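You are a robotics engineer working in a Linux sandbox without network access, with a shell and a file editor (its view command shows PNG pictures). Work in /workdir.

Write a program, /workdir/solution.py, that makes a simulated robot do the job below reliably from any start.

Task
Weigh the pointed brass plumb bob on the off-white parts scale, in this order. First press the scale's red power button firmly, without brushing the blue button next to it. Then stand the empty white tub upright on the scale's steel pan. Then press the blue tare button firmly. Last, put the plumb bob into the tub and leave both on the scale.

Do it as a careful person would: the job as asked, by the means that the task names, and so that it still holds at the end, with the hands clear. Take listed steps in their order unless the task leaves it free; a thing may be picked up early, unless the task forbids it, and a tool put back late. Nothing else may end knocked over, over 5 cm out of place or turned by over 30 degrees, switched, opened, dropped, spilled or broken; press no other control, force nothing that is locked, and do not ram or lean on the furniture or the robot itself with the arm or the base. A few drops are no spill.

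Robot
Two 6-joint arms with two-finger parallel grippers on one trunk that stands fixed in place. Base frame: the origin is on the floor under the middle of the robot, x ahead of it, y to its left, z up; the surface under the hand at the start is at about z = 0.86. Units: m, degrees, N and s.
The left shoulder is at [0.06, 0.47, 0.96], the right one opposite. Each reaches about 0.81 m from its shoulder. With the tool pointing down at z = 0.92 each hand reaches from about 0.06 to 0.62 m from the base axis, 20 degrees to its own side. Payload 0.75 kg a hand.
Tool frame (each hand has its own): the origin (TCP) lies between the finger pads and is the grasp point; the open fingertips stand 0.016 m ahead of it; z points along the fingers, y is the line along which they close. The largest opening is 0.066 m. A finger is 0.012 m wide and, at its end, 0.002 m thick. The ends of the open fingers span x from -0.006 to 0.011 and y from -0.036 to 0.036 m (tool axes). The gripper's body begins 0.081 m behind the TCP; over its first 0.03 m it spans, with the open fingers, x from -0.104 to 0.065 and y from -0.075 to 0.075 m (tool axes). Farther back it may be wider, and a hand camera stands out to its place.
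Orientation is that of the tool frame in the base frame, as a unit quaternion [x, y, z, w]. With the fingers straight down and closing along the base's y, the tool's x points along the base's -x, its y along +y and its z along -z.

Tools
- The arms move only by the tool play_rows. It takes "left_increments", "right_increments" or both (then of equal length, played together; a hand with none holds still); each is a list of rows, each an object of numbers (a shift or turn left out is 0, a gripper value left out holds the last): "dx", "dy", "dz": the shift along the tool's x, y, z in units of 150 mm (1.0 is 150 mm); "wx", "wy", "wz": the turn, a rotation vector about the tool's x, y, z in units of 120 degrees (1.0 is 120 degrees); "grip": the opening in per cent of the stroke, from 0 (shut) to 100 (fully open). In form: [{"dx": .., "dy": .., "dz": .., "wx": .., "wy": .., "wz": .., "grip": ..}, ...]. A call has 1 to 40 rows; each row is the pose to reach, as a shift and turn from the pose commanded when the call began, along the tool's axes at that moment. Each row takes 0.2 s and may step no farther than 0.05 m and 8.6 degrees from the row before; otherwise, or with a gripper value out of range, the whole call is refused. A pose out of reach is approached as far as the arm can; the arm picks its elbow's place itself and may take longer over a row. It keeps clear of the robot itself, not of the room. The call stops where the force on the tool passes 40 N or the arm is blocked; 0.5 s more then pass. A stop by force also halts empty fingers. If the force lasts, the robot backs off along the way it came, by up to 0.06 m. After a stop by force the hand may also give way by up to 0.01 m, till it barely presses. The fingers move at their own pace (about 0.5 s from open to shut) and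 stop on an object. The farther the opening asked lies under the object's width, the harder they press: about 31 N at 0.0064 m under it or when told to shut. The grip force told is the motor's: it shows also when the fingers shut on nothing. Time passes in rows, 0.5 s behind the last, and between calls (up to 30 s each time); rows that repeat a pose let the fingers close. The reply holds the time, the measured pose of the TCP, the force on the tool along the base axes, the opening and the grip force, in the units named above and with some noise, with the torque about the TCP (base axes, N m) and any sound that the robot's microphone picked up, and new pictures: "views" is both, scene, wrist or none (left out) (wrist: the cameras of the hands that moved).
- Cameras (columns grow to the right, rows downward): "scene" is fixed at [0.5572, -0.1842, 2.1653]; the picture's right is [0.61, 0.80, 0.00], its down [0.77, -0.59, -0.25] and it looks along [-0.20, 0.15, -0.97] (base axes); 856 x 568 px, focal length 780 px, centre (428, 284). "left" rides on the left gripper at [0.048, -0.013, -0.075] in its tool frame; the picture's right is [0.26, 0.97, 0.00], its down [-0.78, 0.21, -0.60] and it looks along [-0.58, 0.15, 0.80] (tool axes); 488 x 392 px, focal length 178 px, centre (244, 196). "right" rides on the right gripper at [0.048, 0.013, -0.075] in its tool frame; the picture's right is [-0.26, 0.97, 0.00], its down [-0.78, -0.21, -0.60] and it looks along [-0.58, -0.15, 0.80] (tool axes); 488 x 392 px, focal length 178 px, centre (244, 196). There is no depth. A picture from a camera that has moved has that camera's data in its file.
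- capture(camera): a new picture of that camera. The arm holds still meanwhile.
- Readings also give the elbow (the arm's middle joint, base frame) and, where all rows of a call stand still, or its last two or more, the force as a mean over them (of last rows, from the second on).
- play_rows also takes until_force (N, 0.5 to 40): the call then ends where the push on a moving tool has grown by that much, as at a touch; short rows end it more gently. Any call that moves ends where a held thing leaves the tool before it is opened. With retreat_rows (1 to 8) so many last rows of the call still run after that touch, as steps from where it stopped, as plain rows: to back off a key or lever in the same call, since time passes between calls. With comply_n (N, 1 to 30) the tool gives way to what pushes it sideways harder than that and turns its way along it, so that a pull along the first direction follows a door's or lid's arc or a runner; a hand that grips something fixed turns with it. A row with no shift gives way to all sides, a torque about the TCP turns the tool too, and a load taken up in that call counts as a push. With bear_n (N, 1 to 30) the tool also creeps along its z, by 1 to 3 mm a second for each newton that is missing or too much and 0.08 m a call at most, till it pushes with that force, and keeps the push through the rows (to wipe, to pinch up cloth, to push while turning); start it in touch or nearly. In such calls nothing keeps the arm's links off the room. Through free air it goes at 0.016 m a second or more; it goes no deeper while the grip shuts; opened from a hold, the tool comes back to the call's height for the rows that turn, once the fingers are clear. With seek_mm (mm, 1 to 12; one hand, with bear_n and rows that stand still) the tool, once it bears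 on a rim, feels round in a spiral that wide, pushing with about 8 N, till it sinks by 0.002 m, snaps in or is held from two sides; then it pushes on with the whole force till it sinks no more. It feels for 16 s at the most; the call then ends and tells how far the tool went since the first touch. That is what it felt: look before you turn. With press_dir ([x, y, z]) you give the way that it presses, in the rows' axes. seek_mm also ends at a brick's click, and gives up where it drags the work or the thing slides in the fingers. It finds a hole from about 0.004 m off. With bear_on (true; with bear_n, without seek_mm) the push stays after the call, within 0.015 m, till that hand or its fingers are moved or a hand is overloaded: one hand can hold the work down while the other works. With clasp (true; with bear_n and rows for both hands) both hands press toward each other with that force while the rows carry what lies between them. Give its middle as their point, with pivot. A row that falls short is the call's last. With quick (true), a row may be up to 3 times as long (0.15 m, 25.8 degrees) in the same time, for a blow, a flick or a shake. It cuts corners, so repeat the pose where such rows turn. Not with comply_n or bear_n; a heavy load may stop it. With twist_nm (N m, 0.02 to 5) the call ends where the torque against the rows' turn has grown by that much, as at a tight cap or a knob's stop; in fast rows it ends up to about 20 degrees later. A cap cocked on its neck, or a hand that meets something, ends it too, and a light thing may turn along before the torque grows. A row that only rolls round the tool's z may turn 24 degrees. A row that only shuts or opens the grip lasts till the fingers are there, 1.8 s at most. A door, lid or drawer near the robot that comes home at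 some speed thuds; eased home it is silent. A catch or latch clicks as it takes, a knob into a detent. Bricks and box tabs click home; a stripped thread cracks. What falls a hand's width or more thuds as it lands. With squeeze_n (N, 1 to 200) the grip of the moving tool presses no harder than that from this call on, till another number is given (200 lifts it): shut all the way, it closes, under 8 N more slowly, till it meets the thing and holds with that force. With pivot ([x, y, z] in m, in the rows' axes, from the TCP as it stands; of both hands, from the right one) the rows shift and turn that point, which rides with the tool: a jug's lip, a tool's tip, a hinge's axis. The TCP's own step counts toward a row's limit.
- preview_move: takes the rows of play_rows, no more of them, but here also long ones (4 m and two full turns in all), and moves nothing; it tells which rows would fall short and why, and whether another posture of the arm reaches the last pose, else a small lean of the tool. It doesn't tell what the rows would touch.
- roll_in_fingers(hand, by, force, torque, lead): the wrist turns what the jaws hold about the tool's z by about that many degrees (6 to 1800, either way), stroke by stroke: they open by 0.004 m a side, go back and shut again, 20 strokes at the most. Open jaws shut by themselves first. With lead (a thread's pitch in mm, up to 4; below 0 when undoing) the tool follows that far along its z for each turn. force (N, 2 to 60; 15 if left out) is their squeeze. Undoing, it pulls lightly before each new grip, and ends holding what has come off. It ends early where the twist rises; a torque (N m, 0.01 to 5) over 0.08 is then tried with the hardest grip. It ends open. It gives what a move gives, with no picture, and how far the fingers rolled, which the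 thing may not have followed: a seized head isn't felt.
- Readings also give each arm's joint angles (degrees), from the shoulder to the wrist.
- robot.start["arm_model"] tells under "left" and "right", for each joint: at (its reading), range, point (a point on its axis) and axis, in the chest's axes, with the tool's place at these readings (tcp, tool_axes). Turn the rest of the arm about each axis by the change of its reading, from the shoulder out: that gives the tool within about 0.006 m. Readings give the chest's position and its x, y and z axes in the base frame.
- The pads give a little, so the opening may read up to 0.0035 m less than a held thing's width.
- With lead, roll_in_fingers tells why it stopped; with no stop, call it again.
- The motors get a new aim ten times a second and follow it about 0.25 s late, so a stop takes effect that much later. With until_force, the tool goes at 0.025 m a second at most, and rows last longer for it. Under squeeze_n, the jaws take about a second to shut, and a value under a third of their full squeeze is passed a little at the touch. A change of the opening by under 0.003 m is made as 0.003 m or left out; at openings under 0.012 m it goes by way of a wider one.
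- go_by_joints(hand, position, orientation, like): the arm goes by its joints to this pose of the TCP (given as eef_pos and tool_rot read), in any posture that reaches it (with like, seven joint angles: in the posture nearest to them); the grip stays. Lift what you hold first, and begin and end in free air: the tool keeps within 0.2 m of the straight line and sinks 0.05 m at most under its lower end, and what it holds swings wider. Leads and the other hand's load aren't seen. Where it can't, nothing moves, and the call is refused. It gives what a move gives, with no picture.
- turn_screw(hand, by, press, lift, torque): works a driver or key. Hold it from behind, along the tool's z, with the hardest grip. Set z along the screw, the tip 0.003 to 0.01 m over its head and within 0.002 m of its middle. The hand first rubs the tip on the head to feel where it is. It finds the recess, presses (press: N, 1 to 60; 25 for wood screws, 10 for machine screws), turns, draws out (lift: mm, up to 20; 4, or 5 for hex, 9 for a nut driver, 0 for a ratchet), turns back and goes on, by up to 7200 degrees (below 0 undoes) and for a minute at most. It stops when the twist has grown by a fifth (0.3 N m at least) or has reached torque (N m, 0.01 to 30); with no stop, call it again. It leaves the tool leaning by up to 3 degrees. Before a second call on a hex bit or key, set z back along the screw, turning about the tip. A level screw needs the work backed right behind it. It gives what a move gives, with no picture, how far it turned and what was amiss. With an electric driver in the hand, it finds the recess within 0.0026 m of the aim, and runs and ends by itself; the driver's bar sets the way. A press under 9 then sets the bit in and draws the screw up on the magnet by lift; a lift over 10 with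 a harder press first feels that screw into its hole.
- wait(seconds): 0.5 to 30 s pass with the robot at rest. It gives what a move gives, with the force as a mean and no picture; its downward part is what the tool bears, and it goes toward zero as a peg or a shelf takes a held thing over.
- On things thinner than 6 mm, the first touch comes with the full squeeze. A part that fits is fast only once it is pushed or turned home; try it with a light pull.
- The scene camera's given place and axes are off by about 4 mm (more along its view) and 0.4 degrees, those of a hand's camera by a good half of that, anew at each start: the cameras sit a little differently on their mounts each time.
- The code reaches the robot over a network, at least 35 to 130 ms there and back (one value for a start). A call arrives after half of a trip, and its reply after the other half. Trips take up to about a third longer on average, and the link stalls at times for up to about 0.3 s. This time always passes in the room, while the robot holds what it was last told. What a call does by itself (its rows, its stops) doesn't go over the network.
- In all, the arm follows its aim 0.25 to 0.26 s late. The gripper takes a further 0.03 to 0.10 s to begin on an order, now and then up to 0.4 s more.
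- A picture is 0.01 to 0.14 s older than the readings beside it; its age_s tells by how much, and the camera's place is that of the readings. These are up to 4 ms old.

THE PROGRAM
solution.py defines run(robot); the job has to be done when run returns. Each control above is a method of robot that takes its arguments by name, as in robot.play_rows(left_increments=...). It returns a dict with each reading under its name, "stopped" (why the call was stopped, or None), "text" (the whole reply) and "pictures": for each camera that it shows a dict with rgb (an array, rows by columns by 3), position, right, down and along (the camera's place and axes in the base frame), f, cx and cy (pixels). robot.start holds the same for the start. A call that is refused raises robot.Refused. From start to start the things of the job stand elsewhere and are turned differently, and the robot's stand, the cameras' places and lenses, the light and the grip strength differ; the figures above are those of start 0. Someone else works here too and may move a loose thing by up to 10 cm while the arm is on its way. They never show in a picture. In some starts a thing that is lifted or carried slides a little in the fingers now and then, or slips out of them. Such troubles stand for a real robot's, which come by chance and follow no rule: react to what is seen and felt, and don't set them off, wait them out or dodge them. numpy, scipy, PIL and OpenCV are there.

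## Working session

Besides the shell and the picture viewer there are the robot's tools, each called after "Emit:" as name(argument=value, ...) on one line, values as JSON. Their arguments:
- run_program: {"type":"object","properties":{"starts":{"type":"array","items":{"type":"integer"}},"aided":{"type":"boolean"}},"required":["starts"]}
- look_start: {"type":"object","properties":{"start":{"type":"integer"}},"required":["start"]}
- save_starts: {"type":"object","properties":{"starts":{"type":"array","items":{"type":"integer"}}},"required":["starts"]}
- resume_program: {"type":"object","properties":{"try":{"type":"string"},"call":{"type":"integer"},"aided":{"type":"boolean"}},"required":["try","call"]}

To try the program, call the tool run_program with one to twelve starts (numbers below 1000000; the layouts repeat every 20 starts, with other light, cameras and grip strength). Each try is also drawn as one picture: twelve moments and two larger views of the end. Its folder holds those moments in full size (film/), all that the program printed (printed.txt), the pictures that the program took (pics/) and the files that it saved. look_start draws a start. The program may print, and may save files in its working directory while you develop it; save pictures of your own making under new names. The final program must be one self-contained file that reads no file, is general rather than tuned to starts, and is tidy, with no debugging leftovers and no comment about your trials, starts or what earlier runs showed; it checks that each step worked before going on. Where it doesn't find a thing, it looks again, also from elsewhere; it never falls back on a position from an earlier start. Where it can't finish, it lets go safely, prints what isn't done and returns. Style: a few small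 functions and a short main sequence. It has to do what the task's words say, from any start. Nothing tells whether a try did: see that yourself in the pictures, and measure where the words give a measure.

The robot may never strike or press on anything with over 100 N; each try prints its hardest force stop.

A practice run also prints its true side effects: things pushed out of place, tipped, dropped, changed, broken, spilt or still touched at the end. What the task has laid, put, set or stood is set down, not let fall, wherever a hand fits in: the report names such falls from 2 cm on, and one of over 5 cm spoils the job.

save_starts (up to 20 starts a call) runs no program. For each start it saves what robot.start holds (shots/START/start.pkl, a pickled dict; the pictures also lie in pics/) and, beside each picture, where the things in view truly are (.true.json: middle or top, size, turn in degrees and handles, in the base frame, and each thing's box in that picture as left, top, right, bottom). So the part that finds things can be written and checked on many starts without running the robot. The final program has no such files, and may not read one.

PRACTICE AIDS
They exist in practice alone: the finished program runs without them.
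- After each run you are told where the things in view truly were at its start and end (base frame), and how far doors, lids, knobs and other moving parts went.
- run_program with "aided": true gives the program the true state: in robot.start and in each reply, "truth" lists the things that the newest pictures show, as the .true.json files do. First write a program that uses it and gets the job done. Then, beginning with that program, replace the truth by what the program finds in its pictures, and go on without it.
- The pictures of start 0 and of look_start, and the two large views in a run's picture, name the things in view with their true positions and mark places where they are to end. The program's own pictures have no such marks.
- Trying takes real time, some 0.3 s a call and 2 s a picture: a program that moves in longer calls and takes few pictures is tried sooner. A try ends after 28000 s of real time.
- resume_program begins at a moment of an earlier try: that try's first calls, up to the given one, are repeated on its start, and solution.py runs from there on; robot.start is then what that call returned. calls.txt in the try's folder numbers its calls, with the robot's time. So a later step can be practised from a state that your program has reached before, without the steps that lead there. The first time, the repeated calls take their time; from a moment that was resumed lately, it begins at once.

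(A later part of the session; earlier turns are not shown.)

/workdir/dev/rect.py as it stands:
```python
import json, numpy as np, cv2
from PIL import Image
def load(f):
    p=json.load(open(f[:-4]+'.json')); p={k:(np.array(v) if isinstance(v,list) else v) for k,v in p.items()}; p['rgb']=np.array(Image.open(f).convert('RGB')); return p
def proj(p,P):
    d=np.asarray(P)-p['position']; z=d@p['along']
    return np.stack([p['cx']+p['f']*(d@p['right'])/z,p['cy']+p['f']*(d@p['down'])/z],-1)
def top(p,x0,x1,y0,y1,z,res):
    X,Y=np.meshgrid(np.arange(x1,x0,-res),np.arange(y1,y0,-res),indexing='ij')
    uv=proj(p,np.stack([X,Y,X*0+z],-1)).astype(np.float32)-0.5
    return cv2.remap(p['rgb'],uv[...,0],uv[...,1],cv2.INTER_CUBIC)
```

```bash
cd /workdir && sed -n 380,800p dev/main.py; cat dev/drop.py; cat dev/wrap.py
```

```text
        """Go straight up to this height, keeping the hand's heading and lean."""
        if self.tip[2] < z - 0.01:
            heading = heading_of(self.rot.apply([0, 1, 0])) - 90
            lean = round(np.degrees(np.arcsin(self.rot.apply(UP) @ towards(heading))))
            self.go(np.r_[self.tip[:2], z], heading, lean, step=0.02, within=0.015)

    def bear(self, force, rows=12):
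        """Sink straight down until the hand presses with this force."""
        return self.play([{}] * rows, bear_n=force, press_dir=self.rot.inv().apply(-UP).tolist())

    def touch_down(self):
        """Sink gently until the hand, or what it holds, rests on something."""
        for _ in range(4):
            before = self.tip[2]
            self.bear(2)
            if before - self.tip[2] < 0.002:
                break

    def look(self):
        return self.robot.capture(camera=self.side)["pictures"][self.side]

    def survey(self, place):
        """A picture of the place from well above it."""
        heading = heading_of(place - self.shoulder)
        lean = self.lean_for(place + 0.05 * UP, heading, 5)
        self.go(place - 0.19 * tool_rot(heading, lean).apply(UP), heading, lean, step=0.04)
        return self.look()

    def ready(self, opening=None):
        self.go(np.array([0.32, self.shoulder[1], TRAVEL_Z]), 0, 0, opening, step=0.04)

    def park(self):
        """Put back whatever is still held, then leave the scene camera's view."""
        if self.parked:
            return
        if self.taken_from and self.width > 0.001:
            self.rise(PAN_Z + TUB_HEIGHT + 0.035)
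            self.lower(self.taken_from)
            self.release()
        self.taken_from = None
        self.rise(TRAVEL_Z - 0.03)
        self.ready()
        self.go(np.array([0.25, self.shoulder[1] + 0.19 * self.outward, TRAVEL_Z]), 45 * self.outward, 0, step=0.04)
        self.parked = True

    def take(self, grasp, widths, squeeze):
        """Shut the fingers and check that they hold something between these widths."""
        self.play([{"grip": 0}], squeeze_n=squeeze)
        self.taken_from = grasp._replace(point=self.tip)
        if not widths[0] < self.width < widths[1]:
            self.release()
            raise Trouble("the fingers did not get a proper hold")

    def lower(self, grasp):
        """Bring the load over its place and sink until it stands; returns how far too high it stands."""
        point, heading, lean = grasp
        self.go(np.r_[point[:2], max(self.tip[2], point[2] + 0.035)], heading, lean, step=0.02, within=0.008)
        self.go(point + 0.017 * UP, heading, lean, step=0.015, within=0.007)
        self.touch_down()
        return self.tip[2] - point[2]

    def release(self):
        opening = np.clip(self.width + 0.011, 0.026, STROKE)
        self.taken_from = None
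        self.play([{"grip": 100 * opening / STROKE}])


def close_in(arm, name, pose, grasp_for, refind, distances, agreement=0.005):
    """Approach along the fingers, correcting by the hand camera until two looks agree."""
    allowed = 0.05
    for distance in distances + distances[-1:] * 2:
        point, heading, lean = grasp_for(pose)
        if arm.lean_for(point, heading) == MOST_LEAN:
            raise Trouble(f"the {name} is out of reach")
        arm.go(point - distance * tool_rot(heading, lean).apply(UP), heading, lean, within=0.01)
        seen = refind(arm.look(), pose)
        if seen is None or apart(seen, pose) > allowed:
            raise Trouble(f"the {name} is not where it was seen")
        if distance == distances[-1] and apart(seen, pose) < agreement:
            return seen
        pose, allowed = seen, 0.018
    raise Trouble(f"the looks at the {name} do not agree")


def nearest_arm(arms, place):
    return min(arms, key=lambda arm: apart(arm.shoulder, place))


def views(arms, likely):
    """Pictures of the bench: from the scene camera, then from a hand over the likely place and over all others."""
    for _ in range(2):
        yield arms[0].robot.capture(camera="scene")["pictures"]["scene"]
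    for place in [likely, *rng.permutation(LOOKOUTS)]:
        arm = nearest_arm(arms, place)
        if arm.parked:
            park(arms)
            arm.ready(STROKE)
        yield arm.survey(place)


def search(arms, likely, find):
    """What find makes out in the first view that shows it, or None."""
    found = next((thing for thing in map(find, views(arms, likely)) if thing is not None), None)
    park(arms)
    return found


def park(arms):
    for arm in arms:
        arm.park()


# The steps

def press(arm, place, colour):
    """Press a button with the shut fingertips; returns where the hand found it and whether it clicked."""
    heading = heading_of(place - arm.shoulder)
    lean = arm.lean_for(place + 0.02 * UP, heading, 12)

    def refind(pic, guess):
        return min(button_places(pic, colour), key=lambda seen: apart(seen, guess), default=None)

    arm.ready(0)
    button = close_in(arm, colour + " button", place, lambda point: Grasp(point, heading, lean), refind,
                      [0.11, 0.06, 0.035])
    arm.settle(button + 0.022 * UP, heading, lean, 0.009)
    return button, any("click" in str(arm.bear(force, 15).get("heard")) for force in (12, 25))


def wall_grasp(arm, tub, heading, lean):
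    """Grasp of the tub's outer side wall, with the fingers' plane nearest to the heading."""
    heading = nearest_turn(tub[3], heading, 90)
    pinch = tub[:3] + tilt_of(tub).apply(TUB_HALF * towards(heading + 90 * arm.outward) - 0.012 * UP)
    point = pinch + 0.012 * tool_rot(heading, lean).apply(UP)
    return Grasp(point, heading, arm.lean_for(point, heading, lean))


def inside_grasp(arm, tub, lean):
    """Where the fingertips end when the bob stands in the tub, the hand square to its walls."""
    heading = nearest_turn(tub[3], heading_of(tub[:3] - arm.shoulder), 90)
    point = tub[:3] + tilt_of(tub).apply((TUB_FLOOR + 0.005 - TUB_HEIGHT) * UP)
    lean = arm.lean_for(point, heading, lean)
    return Grasp(point + 0.018 * np.sin(np.radians(lean)) * towards(heading), heading, lean)


def tub_goal(arm, other, pan):
    """Grasp for standing the tub in the middle of the pan, turned so that both arms reach it well."""
    def grasps(turn):
        tub = np.r_[pan.top + TUB_HEIGHT * UP, pan.yaw - turn * arm.outward, 0, 0]
        return wall_grasp(arm, tub, -turn * arm.outward, 10), inside_grasp(other, tub, 10)

    turn = min(range(0, 45, 5), key=lambda turn: grasps(turn)[0].lean + 2 * grasps(turn)[1].lean + 0.3 * turn)
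    return grasps(turn)[0]


def move_tub(arm, other, tub, pan):
    """Take the tub by its wall and stand it on the pan."""
    goal = tub_goal(arm, other, pan)
    heading = nearest_turn(tub[3], heading_of(tub[:3] - arm.shoulder) + 10 * arm.outward, 90)

    def grasp_for(pose):
        return wall_grasp(arm, pose, heading, goal.lean)

    arm.ready(0.042)
    grasp = grasp_for(close_in(arm, "tub", tub, grasp_for, refind_tub, [0.14, 0.08, 0.045]))
    arm.settle(*grasp)
    arm.take(grasp, (0.001, 0.008), 20)
    goal.point[2] = arm.tip[2] + PAN_Z - level_below(tub[2] - TUB_HEIGHT)
    arm.rise(goal.point[2] + 0.04)
    arm.lower(goal)
    arm.release()


def barrel_grasp(pose, heading, lean):
    """Fingertips down on what the bob rests on, with its barrel between the pads."""
    height = pose[2] - level_below(pose[2] - 0.012)
    return Grasp(pose[:3] + height * (np.tan(np.radians(lean)) * towards(heading) - UP), heading, lean)


def hand_gaps(pose, way, boxes):
    """How far the hand stays from each box when it takes the bob with this heading and lean."""
    hand = barrel_grasp(pose, *way).point + tool_rot(*way).apply(HAND_OUTLINE - TIP)
    return np.array([np.maximum(beside(box, hand), hand[:, 2] - box.top[2]).min() for box in boxes])


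def clearest_way(arm, bob, boxes, least_lean):
    """Heading and lean for taking the bob that keep the hand away from the boxes."""
    def cost(way):
        return 5000 * np.maximum(0.015 - hand_gaps(bob.pose, way, boxes), 0).sum() + way[1] + 0.1 * abs(way[0])

    radial = heading_of(bob.pose[:3] - arm.shoulder)
    headings = [nearest_turn(bob.pose[3], radial, 180)] if bob.lying else radial + np.arange(-60, 61, 10)
    return min(((heading, arm.lean_for(bob.pose[:3], heading, least_lean + extra))
                for heading, extra in product(headings, (0, 8, 16))), key=cost)


def straddle(arm, bob, grasp_for):
    """Bring the open fingertips down on either side of the bob; returns the grasp."""
    grasp = grasp_for(close_in(arm, "bob", bob.pose, grasp_for, partial(refind_bob, bob.lying), [0.135, 0.07, 0.035]))
    arm.settle(grasp.point + 0.014 * UP, grasp.heading, grasp.lean)
    arm.touch_down()
    return grasp


def draw_out(arm, bob, body):
    """Pinch a bob that lies along the scale's side lightly by its ends and slide it into the open."""
    heading = body.yaw - 90 * np.sign(bob.pose[1] - body.top[1])
    lean = arm.lean_for(bob.pose[:3], heading, 28)
    along, away = towards(body.yaw), -towards(heading)

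    def grasp_for(pose):
        middle = pose[:3] + (BOB_HEIGHT - BOB_BARREL) / 2 * (towards(pose[3]) @ along) * along
        return barrel_grasp(middle + 0.003 * away, heading, lean)

    arm.play([{"grip": 100}])
    arm.take(straddle(arm, bob, grasp_for), (0.005, 0.06), 8)
    arm.go(arm.tip + 0.07 * away + 0.003 * UP, heading, lean, step=0.006)
    arm.release()


def take_bob(arm, bob, heading, lean):
    """Grip the bob by its barrel, standing or lying; returns the grasp."""
    def grasp_for(pose):
        return barrel_grasp(pose, nearest_turn(pose[3], heading, 180) if bob.lying else heading, lean)

    grasp = straddle(arm, bob, grasp_for)
    arm.take(grasp, (0.025, 0.033), 200)
    return grasp


def put_bob(arm, grasp, tub):
    """Carry the held bob over the tub and set it down on the tub's floor."""
    def hover_for(pose):
        inside = inside_grasp(arm, pose, grasp.lean)
        return inside._replace(point=inside.point + (TUB_HEIGHT + 0.015) * UP)

    standing_z = arm.tip[2] - grasp.point[2] + PAN_Z + TUB_FLOOR
    arm.rise(tub[2] + 0.04)
    tub = close_in(arm, "tub", tub, hover_for, refind_tub, [0.03, 0.02], 0.012)
    goal = inside_grasp(arm, tub, grasp.lean)
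    goal.point[2] = standing_z
    if arm.lower(goal) > 0.015:
        raise Trouble("the hand met something before the bob stood in the tub")
    arm.release()


class Job:
    """What has been done so far; each advance looks at the bench and does the first step still open."""

    def __init__(self, robot):
        self.left, self.right = self.arms = Arm(robot, "left"), Arm(robot, "right")
        self.open_step = 0
        self.power_clicked = self.tare_clicked = False
        self.placings = 0
        self.red_at_hand = None
        self.scale = None

    def find(self, name, likely, finder):
        thing = search(self.arms, likely, finder)
        if thing is None:
            raise Trouble(f"the {name} is nowhere to be seen")
        return thing

    def advance(self):
        likely = self.scale.red if self.scale else LOOKOUTS.mean(0)
        scale = self.scale = self.find("scale", likely, find_scale)
        if scale.digits == 0 or (scale.digits is None and not self.power_clicked):
            return self.switch_on()
        self.open_step = max(self.open_step, 1)
        level = PAN_Z if self.placings else TABLE
        tub = self.find("tub", scale.pan.top + 0.03 * UP, lambda pic: find_tub(pic, scale, level))
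        leeway = 0.045 if self.tare_clicked else min(0.015 + 0.01 * self.placings, 0.045)
        if apart(tub, scale.pan.top) > leeway:
            return self.stand_tub(tub)
        if not self.tare_clicked or (self.open_step == 2 and scale.digits not in (1, None)):
            return self.tare()
        return self.load_bob(tub)

    def switch_on(self):
        self.open_step, self.tare_clicked = 0, False
        self.red_at_hand, self.power_clicked = press(self.right, self.scale.red, "red")

    def stand_tub(self, tub):
        self.open_step, self.tare_clicked = 1, False
        pan = self.scale.pan
        if tub[1] > pan.top[1] + 0.1:
            move_tub(self.left, self.right, tub, pan)
        else:
            if self.red_at_hand is not None and apart(self.red_at_hand, self.scale.red) < 0.045:
                pan = pan._replace(top=pan.top + self.red_at_hand - self.scale.red)
            move_tub(self.right, self.left, tub, pan)
        self.placings += 1

    def tare(self):
        self.open_step = 2
        _, self.tare_clicked = press(self.right, self.scale.blue, "blue")

    def load_bob(self, tub):
        self.open_step = 3
        bob = search(self.arms, tub[:3] - 0.03 * UP, lambda pic: find_bob(pic, self.scale))
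        if bob and beside(tub_box(tub), bob.pose[:3]) > 0:
            self.fetch_bob(nearest_arm(self.arms, bob.pose), bob, tub)
        elif self.scale.digits == 3 or (bob and self.scale.digits is None):
            self.open_step = len(STEPS)
        else:
            raise Trouble("the bob is neither on the bench nor weighing on the scale")

    def fetch_bob(self, arm, seen, tub):
        arm.ready(0.05)
        bob = best_bob(arm.survey(seen.pose[:3]), lambda place, _: apart(place, seen.pose) < 0.12, POSTURES) or seen
        boxes = (self.scale.body, self.scale.pan, tub_box(tub))
        way = clearest_way(arm, bob, boxes, inside_grasp(arm, tub, 10).lean)
        cramped = hand_gaps(bob.pose, way, boxes).min() < 0.008 + 0.015 * arm.knocks
        if cramped and bob.lying and bob.pose[2] < PANEL_Z:
            draw_out(arm, bob, self.scale.body)
        else:
            put_bob(arm, take_bob(arm, bob, *way), tub)


def run(robot):
    job = Job(robot)
    for rounds_left in range(ROUNDS, -1, -1):
        try:
            park(job.arms)
            if rounds_left and job.left.knocks + job.right.knocks < MOST_KNOCKS:
                job.advance()
        except (Trouble, robot.Refused) as trouble:
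            print(f"Looking again: {trouble}")
        if job.open_step == len(STEPS):
            print("Done: the bob is in the tub on the tared scale.")
            return
    print("Not done: " + "; ".join(STEPS[job.open_step:]) + ".")


import time as _time
_r = np.random.default_rng(int(_time.time() * 1000) % 100000)
_pl2 = Arm.play
_left = {"bob": DROP_BOB, "tub": DROP_TUB}
def _drop(self, rows, **k):
    what = "bob" if self.width > 0.02 else "tub"
    if self.taken_from and _left[what] and len(rows) > 3 and "dx" in rows[0] and _r.random() < (DROP_P if self.tip[2] < 0.95 else 1):
        _left[what] -= 1
        n = int(_r.integers(2, len(rows)))
        _pl2(self, rows[:n] + [dict(rows[n - 1], grip=min(100, 100 * (self.width + 0.012) / STROKE))] * 2)
        _p("DROP", what, self.tip); print("DROP", what, self.tip)
        _pl2(self, [{"dz": -0.15}]); _pl2(self, [{"grip": 0}])
        raise Trouble("dropped")
    return _pl2(self, rows, **k)
Arm.play = _drop


# ---- development logging (not part of the final program)
import sys as _sys, traceback as _tb
np.set_printoptions(precision=4, suppress=True, linewidth=200)
_log = None
def _p(*a): print(*a, file=_log, flush=True)
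def _wrap(name, show):
    f = globals()[name]
    def g(*a, **k):
        r = f(*a, **k); _p(" ", name, show(a, r)); return r
    globals()[name] = g
_wrap("fit_rim", lambda a, r: f"{r[0]} {r[1]:.2f}")
_wrap("best_bob", lambda a, r: r)
_wrap("find_scale", lambda a, r: r and f"red {r.red} pan {r.pan.top} yaw {r.pan.yaw:.1f} digits {r.digits}")
_wrap("tub_goal", lambda a, r: r)
_wrap("clearest_way", lambda a, r: f"{r} gaps {hand_gaps(a[1].pose, r, a[2])}")
_wrap("button_places", lambda a, r: f"{a[1]} {r}")
_play = Arm.play
_n = [0]
def _pl(self, rows, **k):
    try:
        r = _play(self, rows, **k)
    except Exception as e:
        _p("EXC", self.side, self.tip, self.width, repr(e)[:300]); raise
    fr = _sys._getframe(1); who = []
    while fr and len(who) < 3: who.append(fr.f_code.co_name); fr = fr.f_back
    aim = _sys._getframe(1).f_locals.get("point")
    _p(f"{r['time']:.1f}", self.side[0], "<".join(who), len(rows), self.tip, "" if aim is None else f"err {((self.tip - aim) * 1000).round(1)}", "w", self.width, r[self.side + "_finger_force"], "F", r[self.side + "_force"], r.get("heard") or "")
    return r
Arm.play = _pl
_run = run
def run(robot):
    global _log
    _log = open("out.txt", "w")
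    try: _run(robot)
    except Exception: print(_tb.format_exc()); raise
```

```bash
cd /workdir && cp dev/main.py dev/main_v5.py && (cat dev/main.py dev/wrap.py; echo "DROP_BOB, DROP_TUB, DROP_P = 1, 0, 1"; cat dev/drop.py) > solution.py && python3 -c "import ast;ast.parse(open('solution.py').read())"
```

```text
(no output)
```

Emit:
run_program(starts=[340,357,353,360,377,333])

```text
start 340: the program ran to its end; ended at 176 s after 117 calls; force stops 0; side effects: none; picture: runs/025_start340/film.png
truly, at the start (base frame, m): scale power button middle [0.3, 0.015, 0.908], slid to -0.0 (shut 0.0, open 0.003); weighing tub middle [0.404, -0.182, 0.89], turned -68.0 degrees; scale top [0.435, 0.05, 0.924], turned -90.0 degrees; scale tare button middle [0.3, -0.028, 0.908], slid to -0.0 (shut 0.0, open 0.003); plumb bob middle [0.359, 0.209, 0.885], turned -180.0 degrees; scale pan middle [0.435, 0.05, 0.921], slid to -0.0 (shut -0.002, open 0.01); parts scale middle [0.4, 0.05, 0.882], turned -90.0 degrees; pine offcut middle [0.62, -0.17, 0.879], turned -88.0 degrees
truly, at the end (base frame, m): scale power button middle [0.3, 0.016, 0.908], slid to -0.0 (shut 0.0, open 0.003); weighing tub middle [0.431, 0.05, 0.954], turned -91.0 degrees; scale top [0.435, 0.05, 0.924], turned -90.0 degrees; scale tare button middle [0.3, -0.027, 0.908], slid to -0.0 (shut 0.0, open 0.003); plumb bob middle [0.435, 0.064, 0.939], turned -123.0 degrees; tags bin middle [0.61, -0.63, 0.88], turned 0.0 degrees
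truly, parts that move: scale power button slides from 0 (shut) to 3 (open) mm: -0 at the start, -0 to 3 on the way, -0 at the end; scale tare button slides from 0 (shut) to 3 (open) mm: -0 at the start, -0 to 3 on the way, -0 at the end; scale pan slides from -2 (shut) to 10 (open) mm: -0 at the start, -0 to 1.5 on the way, 0.4 at the end
DROP bob [0.3614 0.21   0.8977]
Looking again: dropped
Done: the bob is in the tub on the tared scale.

start 357: the program ran to its end; ended at 194 s after 130 calls; force stops 0; side effects: none; picture: runs/025_start357/film.png
truly, at the start (base frame, m): scale power button middle [0.25, 0.015, 0.908], slid to -0.0 (shut 0.0, open 0.003); weighing tub middle [0.36, -0.172, 0.89], turned -141.0 degrees; scale top [0.385, 0.05, 0.924], turned -90.0 degrees; scale tare button middle [0.25, -0.028, 0.908], slid to -0.0 (shut 0.0, open 0.003); plumb bob middle [0.304, 0.197, 0.885], turned -56.0 degrees; scale pan middle [0.385, 0.05, 0.921], slid to -0.0 (shut -0.002, open 0.01); parts scale middle [0.35, 0.05, 0.882], turned -90.0 degrees; pine offcut middle [0.57, -0.17, 0.879], turned -88.0 degrees; subfloor sample middle [0.57, -0.28, 0.879], turned -90.0 degrees; filled panel middle [0.615, 0.06, 0.869], turned -90.0 degrees; brass bar pull middle [0.58, -0.412, 0.869], turned 0.0 degrees
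truly, at the end (base frame, m): scale power button middle [0.25, 0.016, 0.908], slid to -0.0 (shut 0.0, open 0.003); weighing tub middle [0.38, 0.047, 0.954], turned -179.0 degrees; scale top [0.385, 0.05, 0.924], turned -90.0 degrees; scale tare button middle [0.25, -0.027, 0.908], slid to -0.0 (shut 0.0, open 0.003); plumb bob middle [0.378, 0.061, 0.939], turned 123.0 degrees; tags bin middle [0.56, -0.63, 0.88], turned 0.0 degrees; index card middle [0.53, -0.8, 0.861], turned -90.0 degrees; brass bar pull middle [0.58, -0.504, 0.869], turned -1.0 degrees; brass bar pull middle [0.58, -0.458, 0.869], turned 0.0 degrees; pulls bin middle [0.58, -0.46, 0.887], turned 0.0 degrees; marked drawer front middle [0.55, 0.43, 0.869], turned -88.0 degrees
truly, parts that move: scale power button slides from 0 (shut) to 3 (open) mm: -0 at the start, -0 to 3 on the way, -0 at the end; scale tare button slides from 0 (shut) to 3 (open) mm: -0 at the start, -0 to 3 on the way, -0 at the end; scale pan slides from -2 (shut) to 10 (open) mm: -0 at the start, -0 to 1.9 on the way, 0.4 at the end
Looking again: the bob is not where it was seen
DROP bob [0.356  0.1958 0.9044]
Looking again: dropped
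Done: the bob is in the tub on the tared scale.

start 353: the program ran to its end; ended at 186 s after 116 calls; force stops 0; side effects: none; picture: runs/025_start353/film.png
truly, at the start (base frame, m): scale power button middle [0.25, 0.015, 0.908], slid to -0.0 (shut 0.0, open 0.003); weighing tub middle [0.384, -0.256, 0.89], turned 133.0 degrees; scale top [0.385, 0.05, 0.924], turned -90.0 degrees; scale tare button middle [0.25, -0.028, 0.908], slid to -0.0 (shut 0.0, open 0.003); plumb bob middle [0.313, 0.35, 0.885], turned 98.0 degrees; scale pan middle [0.385, 0.05, 0.921], slid to -0.0 (shut -0.002, open 0.01); parts scale middle [0.35, 0.05, 0.882], turned -90.0 degrees; pine offcut middle [0.57, -0.17, 0.879], turned -88.0 degrees; subfloor sample middle [0.57, -0.28, 0.879], turned -90.0 degrees; filled panel middle [0.615, 0.06, 0.869], turned -90.0 degrees
truly, at the end (base frame, m): scale power button middle [0.25, 0.016, 0.908], slid to -0.0 (shut 0.0, open 0.003); weighing tub middle [0.388, 0.05, 0.954], turned 85.0 degrees; scale top [0.385, 0.051, 0.924], turned -90.0 degrees; scale tare button middle [0.25, -0.027, 0.908], slid to -0.0 (shut 0.0, open 0.003); plumb bob middle [0.39, 0.062, 0.939], turned -27.0 degrees; tags bin middle [0.56, -0.63, 0.88], turned 0.0 degrees; index card middle [0.53, -0.8, 0.861], turned -90.0 degrees; brass bar pull middle [0.58, -0.504, 0.869], turned -1.0 degrees; marked drawer front middle [0.55, 0.43, 0.869], turned -88.0 degrees; brass bar pull middle [0.58, -0.458, 0.869], turned 0.0 degrees; pulls bin middle [0.58, -0.46, 0.887], turned 0.0 degrees
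truly, parts that move: scale power button slides from 0 (shut) to 3 (open) mm: -0 at the start, -0 to 3 on the way, -0 at the end; scale tare button slides from 0 (shut) to 3 (open) mm: -0 at the start, -0 to 3 on the way, -0 at the end; scale pan slides from -2 (shut) to 10 (open) mm: -0 at the start, -0 to 1.9 on the way, 0.4 at the end; right cleat screw slides from 0 (shut) to 20 (open) mm: 0 at the start, 0 to 0 on the way, 0 at the end
DROP bob [0.3137 0.3487 0.9227]
Looking again: dropped
Done: the bob is in the tub on the tared scale.

start 360: the program ran to its end; ended at 205 s after 130 calls; force stops 0; side effects: none; picture: runs/025_start360/film.png
truly, at the start (base frame, m): scale power button middle [0.3, 0.015, 0.908], slid to -0.0 (shut 0.0, open 0.003); weighing tub middle [0.404, -0.182, 0.89], turned -68.0 degrees; scale top [0.435, 0.05, 0.924], turned -90.0 degrees; scale tare button middle [0.3, -0.028, 0.908], slid to -0.0 (shut 0.0, open 0.003); plumb bob middle [0.359, 0.209, 0.885], turned -180.0 degrees; scale pan middle [0.435, 0.05, 0.921], slid to -0.0 (shut -0.002, open 0.01); parts scale middle [0.4, 0.05, 0.882], turned -90.0 degrees; pine offcut middle [0.62, -0.17, 0.879], turned -88.0 degrees; subfloor sample middle [0.62, -0.28, 0.879], turned -90.0 degrees
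truly, at the end (base frame, m): scale power button middle [0.3, 0.015, 0.908], slid to -0.0 (shut 0.0, open 0.003); weighing tub middle [0.439, 0.05, 0.954], turned -90.0 degrees; scale top [0.435, 0.05, 0.924], turned -90.0 degrees; scale tare button middle [0.3, -0.028, 0.908], slid to -0.0 (shut 0.0, open 0.003); plumb bob middle [0.435, 0.069, 0.939], turned -158.0 degrees; tags bin middle [0.61, -0.63, 0.88], turned 0.0 degrees
truly, parts that move: scale power button slides from 0 (shut) to 3 (open) mm: -0 at the start, -0 to 3 on the way, -0 at the end; scale tare button slides from 0 (shut) to 3 (open) mm: -0 at the start, -0 to 3 on the way, -0 at the end; scale pan slides from -2 (shut) to 10 (open) mm: -0 at the start, -0 to 1.6 on the way, 0.4 at the end
Looking again: the tub is not where it was seen
DROP bob [0.3653 0.2038 0.9861]
Looking again: dropped
Done: the bob is in the tub on the tared scale.

start 377: the program ran to its end; ended at 179 s after 116 calls; force stops 0; side effects: none; picture: runs/025_start377/film.png
truly, at the start (base frame, m): scale power button middle [0.25, 0.015, 0.908], slid to -0.0 (shut 0.0, open 0.003); weighing tub middle [0.36, -0.172, 0.89], turned -141.0 degrees; scale top [0.385, 0.05, 0.924], turned -90.0 degrees; scale tare button middle [0.25, -0.028, 0.908], slid to -0.0 (shut 0.0, open 0.003); plumb bob middle [0.304, 0.197, 0.885], turned -56.0 degrees; scale pan middle [0.385, 0.05, 0.921], slid to -0.0 (shut -0.002, open 0.01); parts scale middle [0.35, 0.05, 0.882], turned -90.0 degrees; pine offcut middle [0.57, -0.17, 0.879], turned -88.0 degrees; filled panel middle [0.615, 0.06, 0.869], turned -90.0 degrees; subfloor sample middle [0.57, -0.28, 0.879], turned -90.0 degrees
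truly, at the end (base frame, m): scale power button middle [0.25, 0.015, 0.908], slid to -0.0 (shut 0.0, open 0.003); weighing tub middle [0.38, 0.048, 0.954], turned -178.0 degrees; scale top [0.385, 0.05, 0.924], turned -90.0 degrees; scale tare button middle [0.25, -0.028, 0.908], slid to -0.0 (shut 0.0, open 0.003); plumb bob middle [0.38, 0.061, 0.939], turned 127.0 degrees; tags bin middle [0.56, -0.63, 0.88], turned 0.0 degrees; index card middle [0.53, -0.8, 0.861], turned -90.0 degrees; brass bar pull middle [0.58, -0.504, 0.869], turned -1.0 degrees; brass bar pull middle [0.58, -0.458, 0.869], turned 0.0 degrees; pulls bin middle [0.58, -0.46, 0.887], turned 0.0 degrees; marked drawer front middle [0.55, 0.43, 0.869], turned -88.0 degrees
truly, parts that move: scale power button slides from 0 (shut) to 3 (open) mm: -0 at the start, -0 to 3 on the way, -0 at the end; scale tare button slides from 0 (shut) to 3 (open) mm: -0 at the start, -0 to 3 on the way, -0 at the end; scale pan slides from -2 (shut) to 10 (open) mm: -0 at the start, -0 to 1.9 on the way, 0.4 at the end
DROP bob [0.3054 0.1804 0.9691]
Looking again: dropped
Done: the bob is in the tub on the tared scale.

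start 333: the program ran to its end; ended at 206 s after 137 calls; force stops 0; side effects: none; picture: runs/025_start333/film.png
truly, at the start (base frame, m): scale power button middle [0.25, 0.015, 0.908], slid to -0.0 (shut 0.0, open 0.003); weighing tub middle [0.384, -0.256, 0.89], turned 133.0 degrees; scale top [0.385, 0.05, 0.924], turned -90.0 degrees; scale tare button middle [0.25, -0.028, 0.908], slid to -0.0 (shut 0.0, open 0.003); plumb bob middle [0.313, 0.35, 0.885], turned 98.0 degrees; scale pan middle [0.385, 0.05, 0.921], slid to -0.0 (shut -0.002, open 0.01); parts scale middle [0.35, 0.05, 0.882], turned -90.0 degrees; pine offcut middle [0.57, -0.17, 0.879], turned -88.0 degrees; subfloor sample middle [0.57, -0.28, 0.879], turned -90.0 degrees; filled panel middle [0.615, 0.06, 0.869], turned -90.0 degrees; brass bar pull middle [0.58, -0.412, 0.869], turned 0.0 degrees
truly, at the end (base frame, m): scale power button middle [0.25, 0.016, 0.908], slid to -0.0 (shut 0.0, open 0.003); weighing tub middle [0.394, 0.046, 0.953], turned 85.0 degrees; scale top [0.385, 0.05, 0.924], turned -90.0 degrees; scale tare button middle [0.25, -0.027, 0.908], slid to -0.0 (shut 0.0, open 0.003); plumb bob middle [0.392, 0.041, 0.952], turned 8.0 degrees; tags bin middle [0.56, -0.63, 0.88], turned 0.0 degrees; index card middle [0.53, -0.8, 0.861], turned -90.0 degrees; hanging cleat middle [0.55, 0.81, 0.88], turned -90.0 degrees; brass bar pull middle [0.58, -0.504, 0.869], turned -1.0 degrees; marked drawer front middle [0.55, 0.43, 0.869], turned -88.0 degrees; brass bar pull middle [0.58, -0.458, 0.869], turned 0.0 degrees; pulls bin middle [0.58, -0.46, 0.887], turned 0.0 degrees
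truly, parts that move: scale power button slides from 0 (shut) to 3 (open) mm: -0 at the start, -0 to 3 on the way, -0 at the end; scale tare button slides from 0 (shut) to 3 (open) mm: -0 at the start, -0 to 3 on the way, -0 at the end; scale pan slides from -2 (shut) to 10 (open) mm: -0 at the start, -0 to 2 on the way, 0.4 at the end; right cleat screw slides from 0 (shut) to 20 (open) mm: 0 at the start, 0 to 0 on the way, 0 at the end
DROP bob [0.3116 0.3498 0.8851]
Looking again: dropped
Looking again: stopped in row 6 (left hand): the held thing left the tool; the commanded pose is now the measured one
Done: the bob is in the tub on the tared scale.
```

```bash
cd /workdir && for d in runs/025_*; do echo $d $(grep -c draw_out $d/out.txt); grep clearest_way $d/out.txt | cut -c1-160; done; python3 dev/ends.py 025; cat dev/ends.py
```

```text
runs/025_start333 0
  clearest_way (np.float64(2.9729794150392905), 10) gaps [0.1002 0.1102 0.1448]
  clearest_way (np.float64(3.453120834374225), 10) gaps [0.1047 0.1147 0.1491]
  clearest_way (np.float64(4.09219228990322), 10) gaps [0.1091 0.1191 0.153 ]
runs/025_start340 0
  clearest_way (np.float64(-49.50100493041561), 18) gaps [0.022  0.0192 0.0216]
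  clearest_way (np.float64(-16.512731421541815), 10) gaps [0.0196 0.0239 0.0546]
runs/025_start353 0
  clearest_way (np.float64(2.726942476526091), 10) gaps [0.1044 0.1144 0.1448]
  clearest_way (np.float64(-32.51745831274911), 10) gaps [0.1348 0.1448 0.1772]
runs/025_start357 0
  clearest_way (np.float64(-90.08366096115883), 18) gaps [0.0116 0.0183 0.019 ]
  clearest_way (np.float64(-83.50641759547847), 18) gaps [0.0163 0.0201 0.019 ]
  clearest_way (np.float64(-43.14515057142788), 10) gaps [0.0196 0.0185 0.0243]
runs/025_start360 0
  clearest_way (np.float64(-50.00891168835402), 18) gaps [0.0191 0.0164 0.0191]
  clearest_way (np.float64(2.175639793835643), 10) gaps [0.0249 0.0372 0.0783]
runs/025_start377 0
  clearest_way (np.float64(-90.74108210704384), 26) gaps [0.0037 0.0137 0.0288]
  clearest_way (np.float64(-37.32432638910364), 10) gaps [0.0172 0.0269 0.0243]
import sys,glob; sys.path.insert(0,'dev')
import numpy as np, cv2
from lcdvis import strip
from rect import load
T=[]
for d in sorted(sum([glob.glob(f'runs/{a}_*') for a in sys.argv[1:]],[])):
    T.append(cv2.putText(cv2.resize(strip(load(sorted(glob.glob(d+'/pics/*scene.png'))[-1])),None,fx=1.5,fy=1.5),d[5:].replace('start',''),(2,10),0,0.35,(255,0,0)))
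T+=[T[0]*0]*(-len(T)%6)
cv2.imwrite('pics/v.png',np.vstack([np.hstack(T[i:i+6]) for i in range(0,len(T),6)])[...,::-1])
```

View /workdir/pics/v.png

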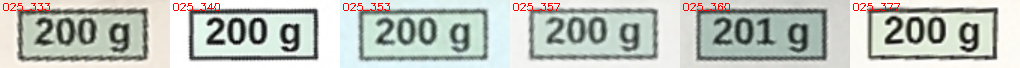

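```bash
cd /workdir && cp dev/main.py solution.py && awk 'length>120' solution.py; python3 -m pyflakes solution.py 2>&1 | head; grep -n "open(\|import \|print(" solution.py; md5sum solution.py
```

```text
python3.13: No module named pyflakes
6:from collections import namedtuple
7:from functools import partial
8:from itertools import product
10:import cv2
11:import numpy as np
12:from scipy.optimize import least_squares
13:from scipy.spatial.transform import Rotation as Rot
707:            print(f"Looking again: {trouble}")
709:            print("Done: the bob is in the tub on the tared scale.")
711:    print("Not done: " + "; ".join(STEPS[job.open_step:]) + ".")
d1d99127110b11586d154644e3da1e6d  solution.py
```

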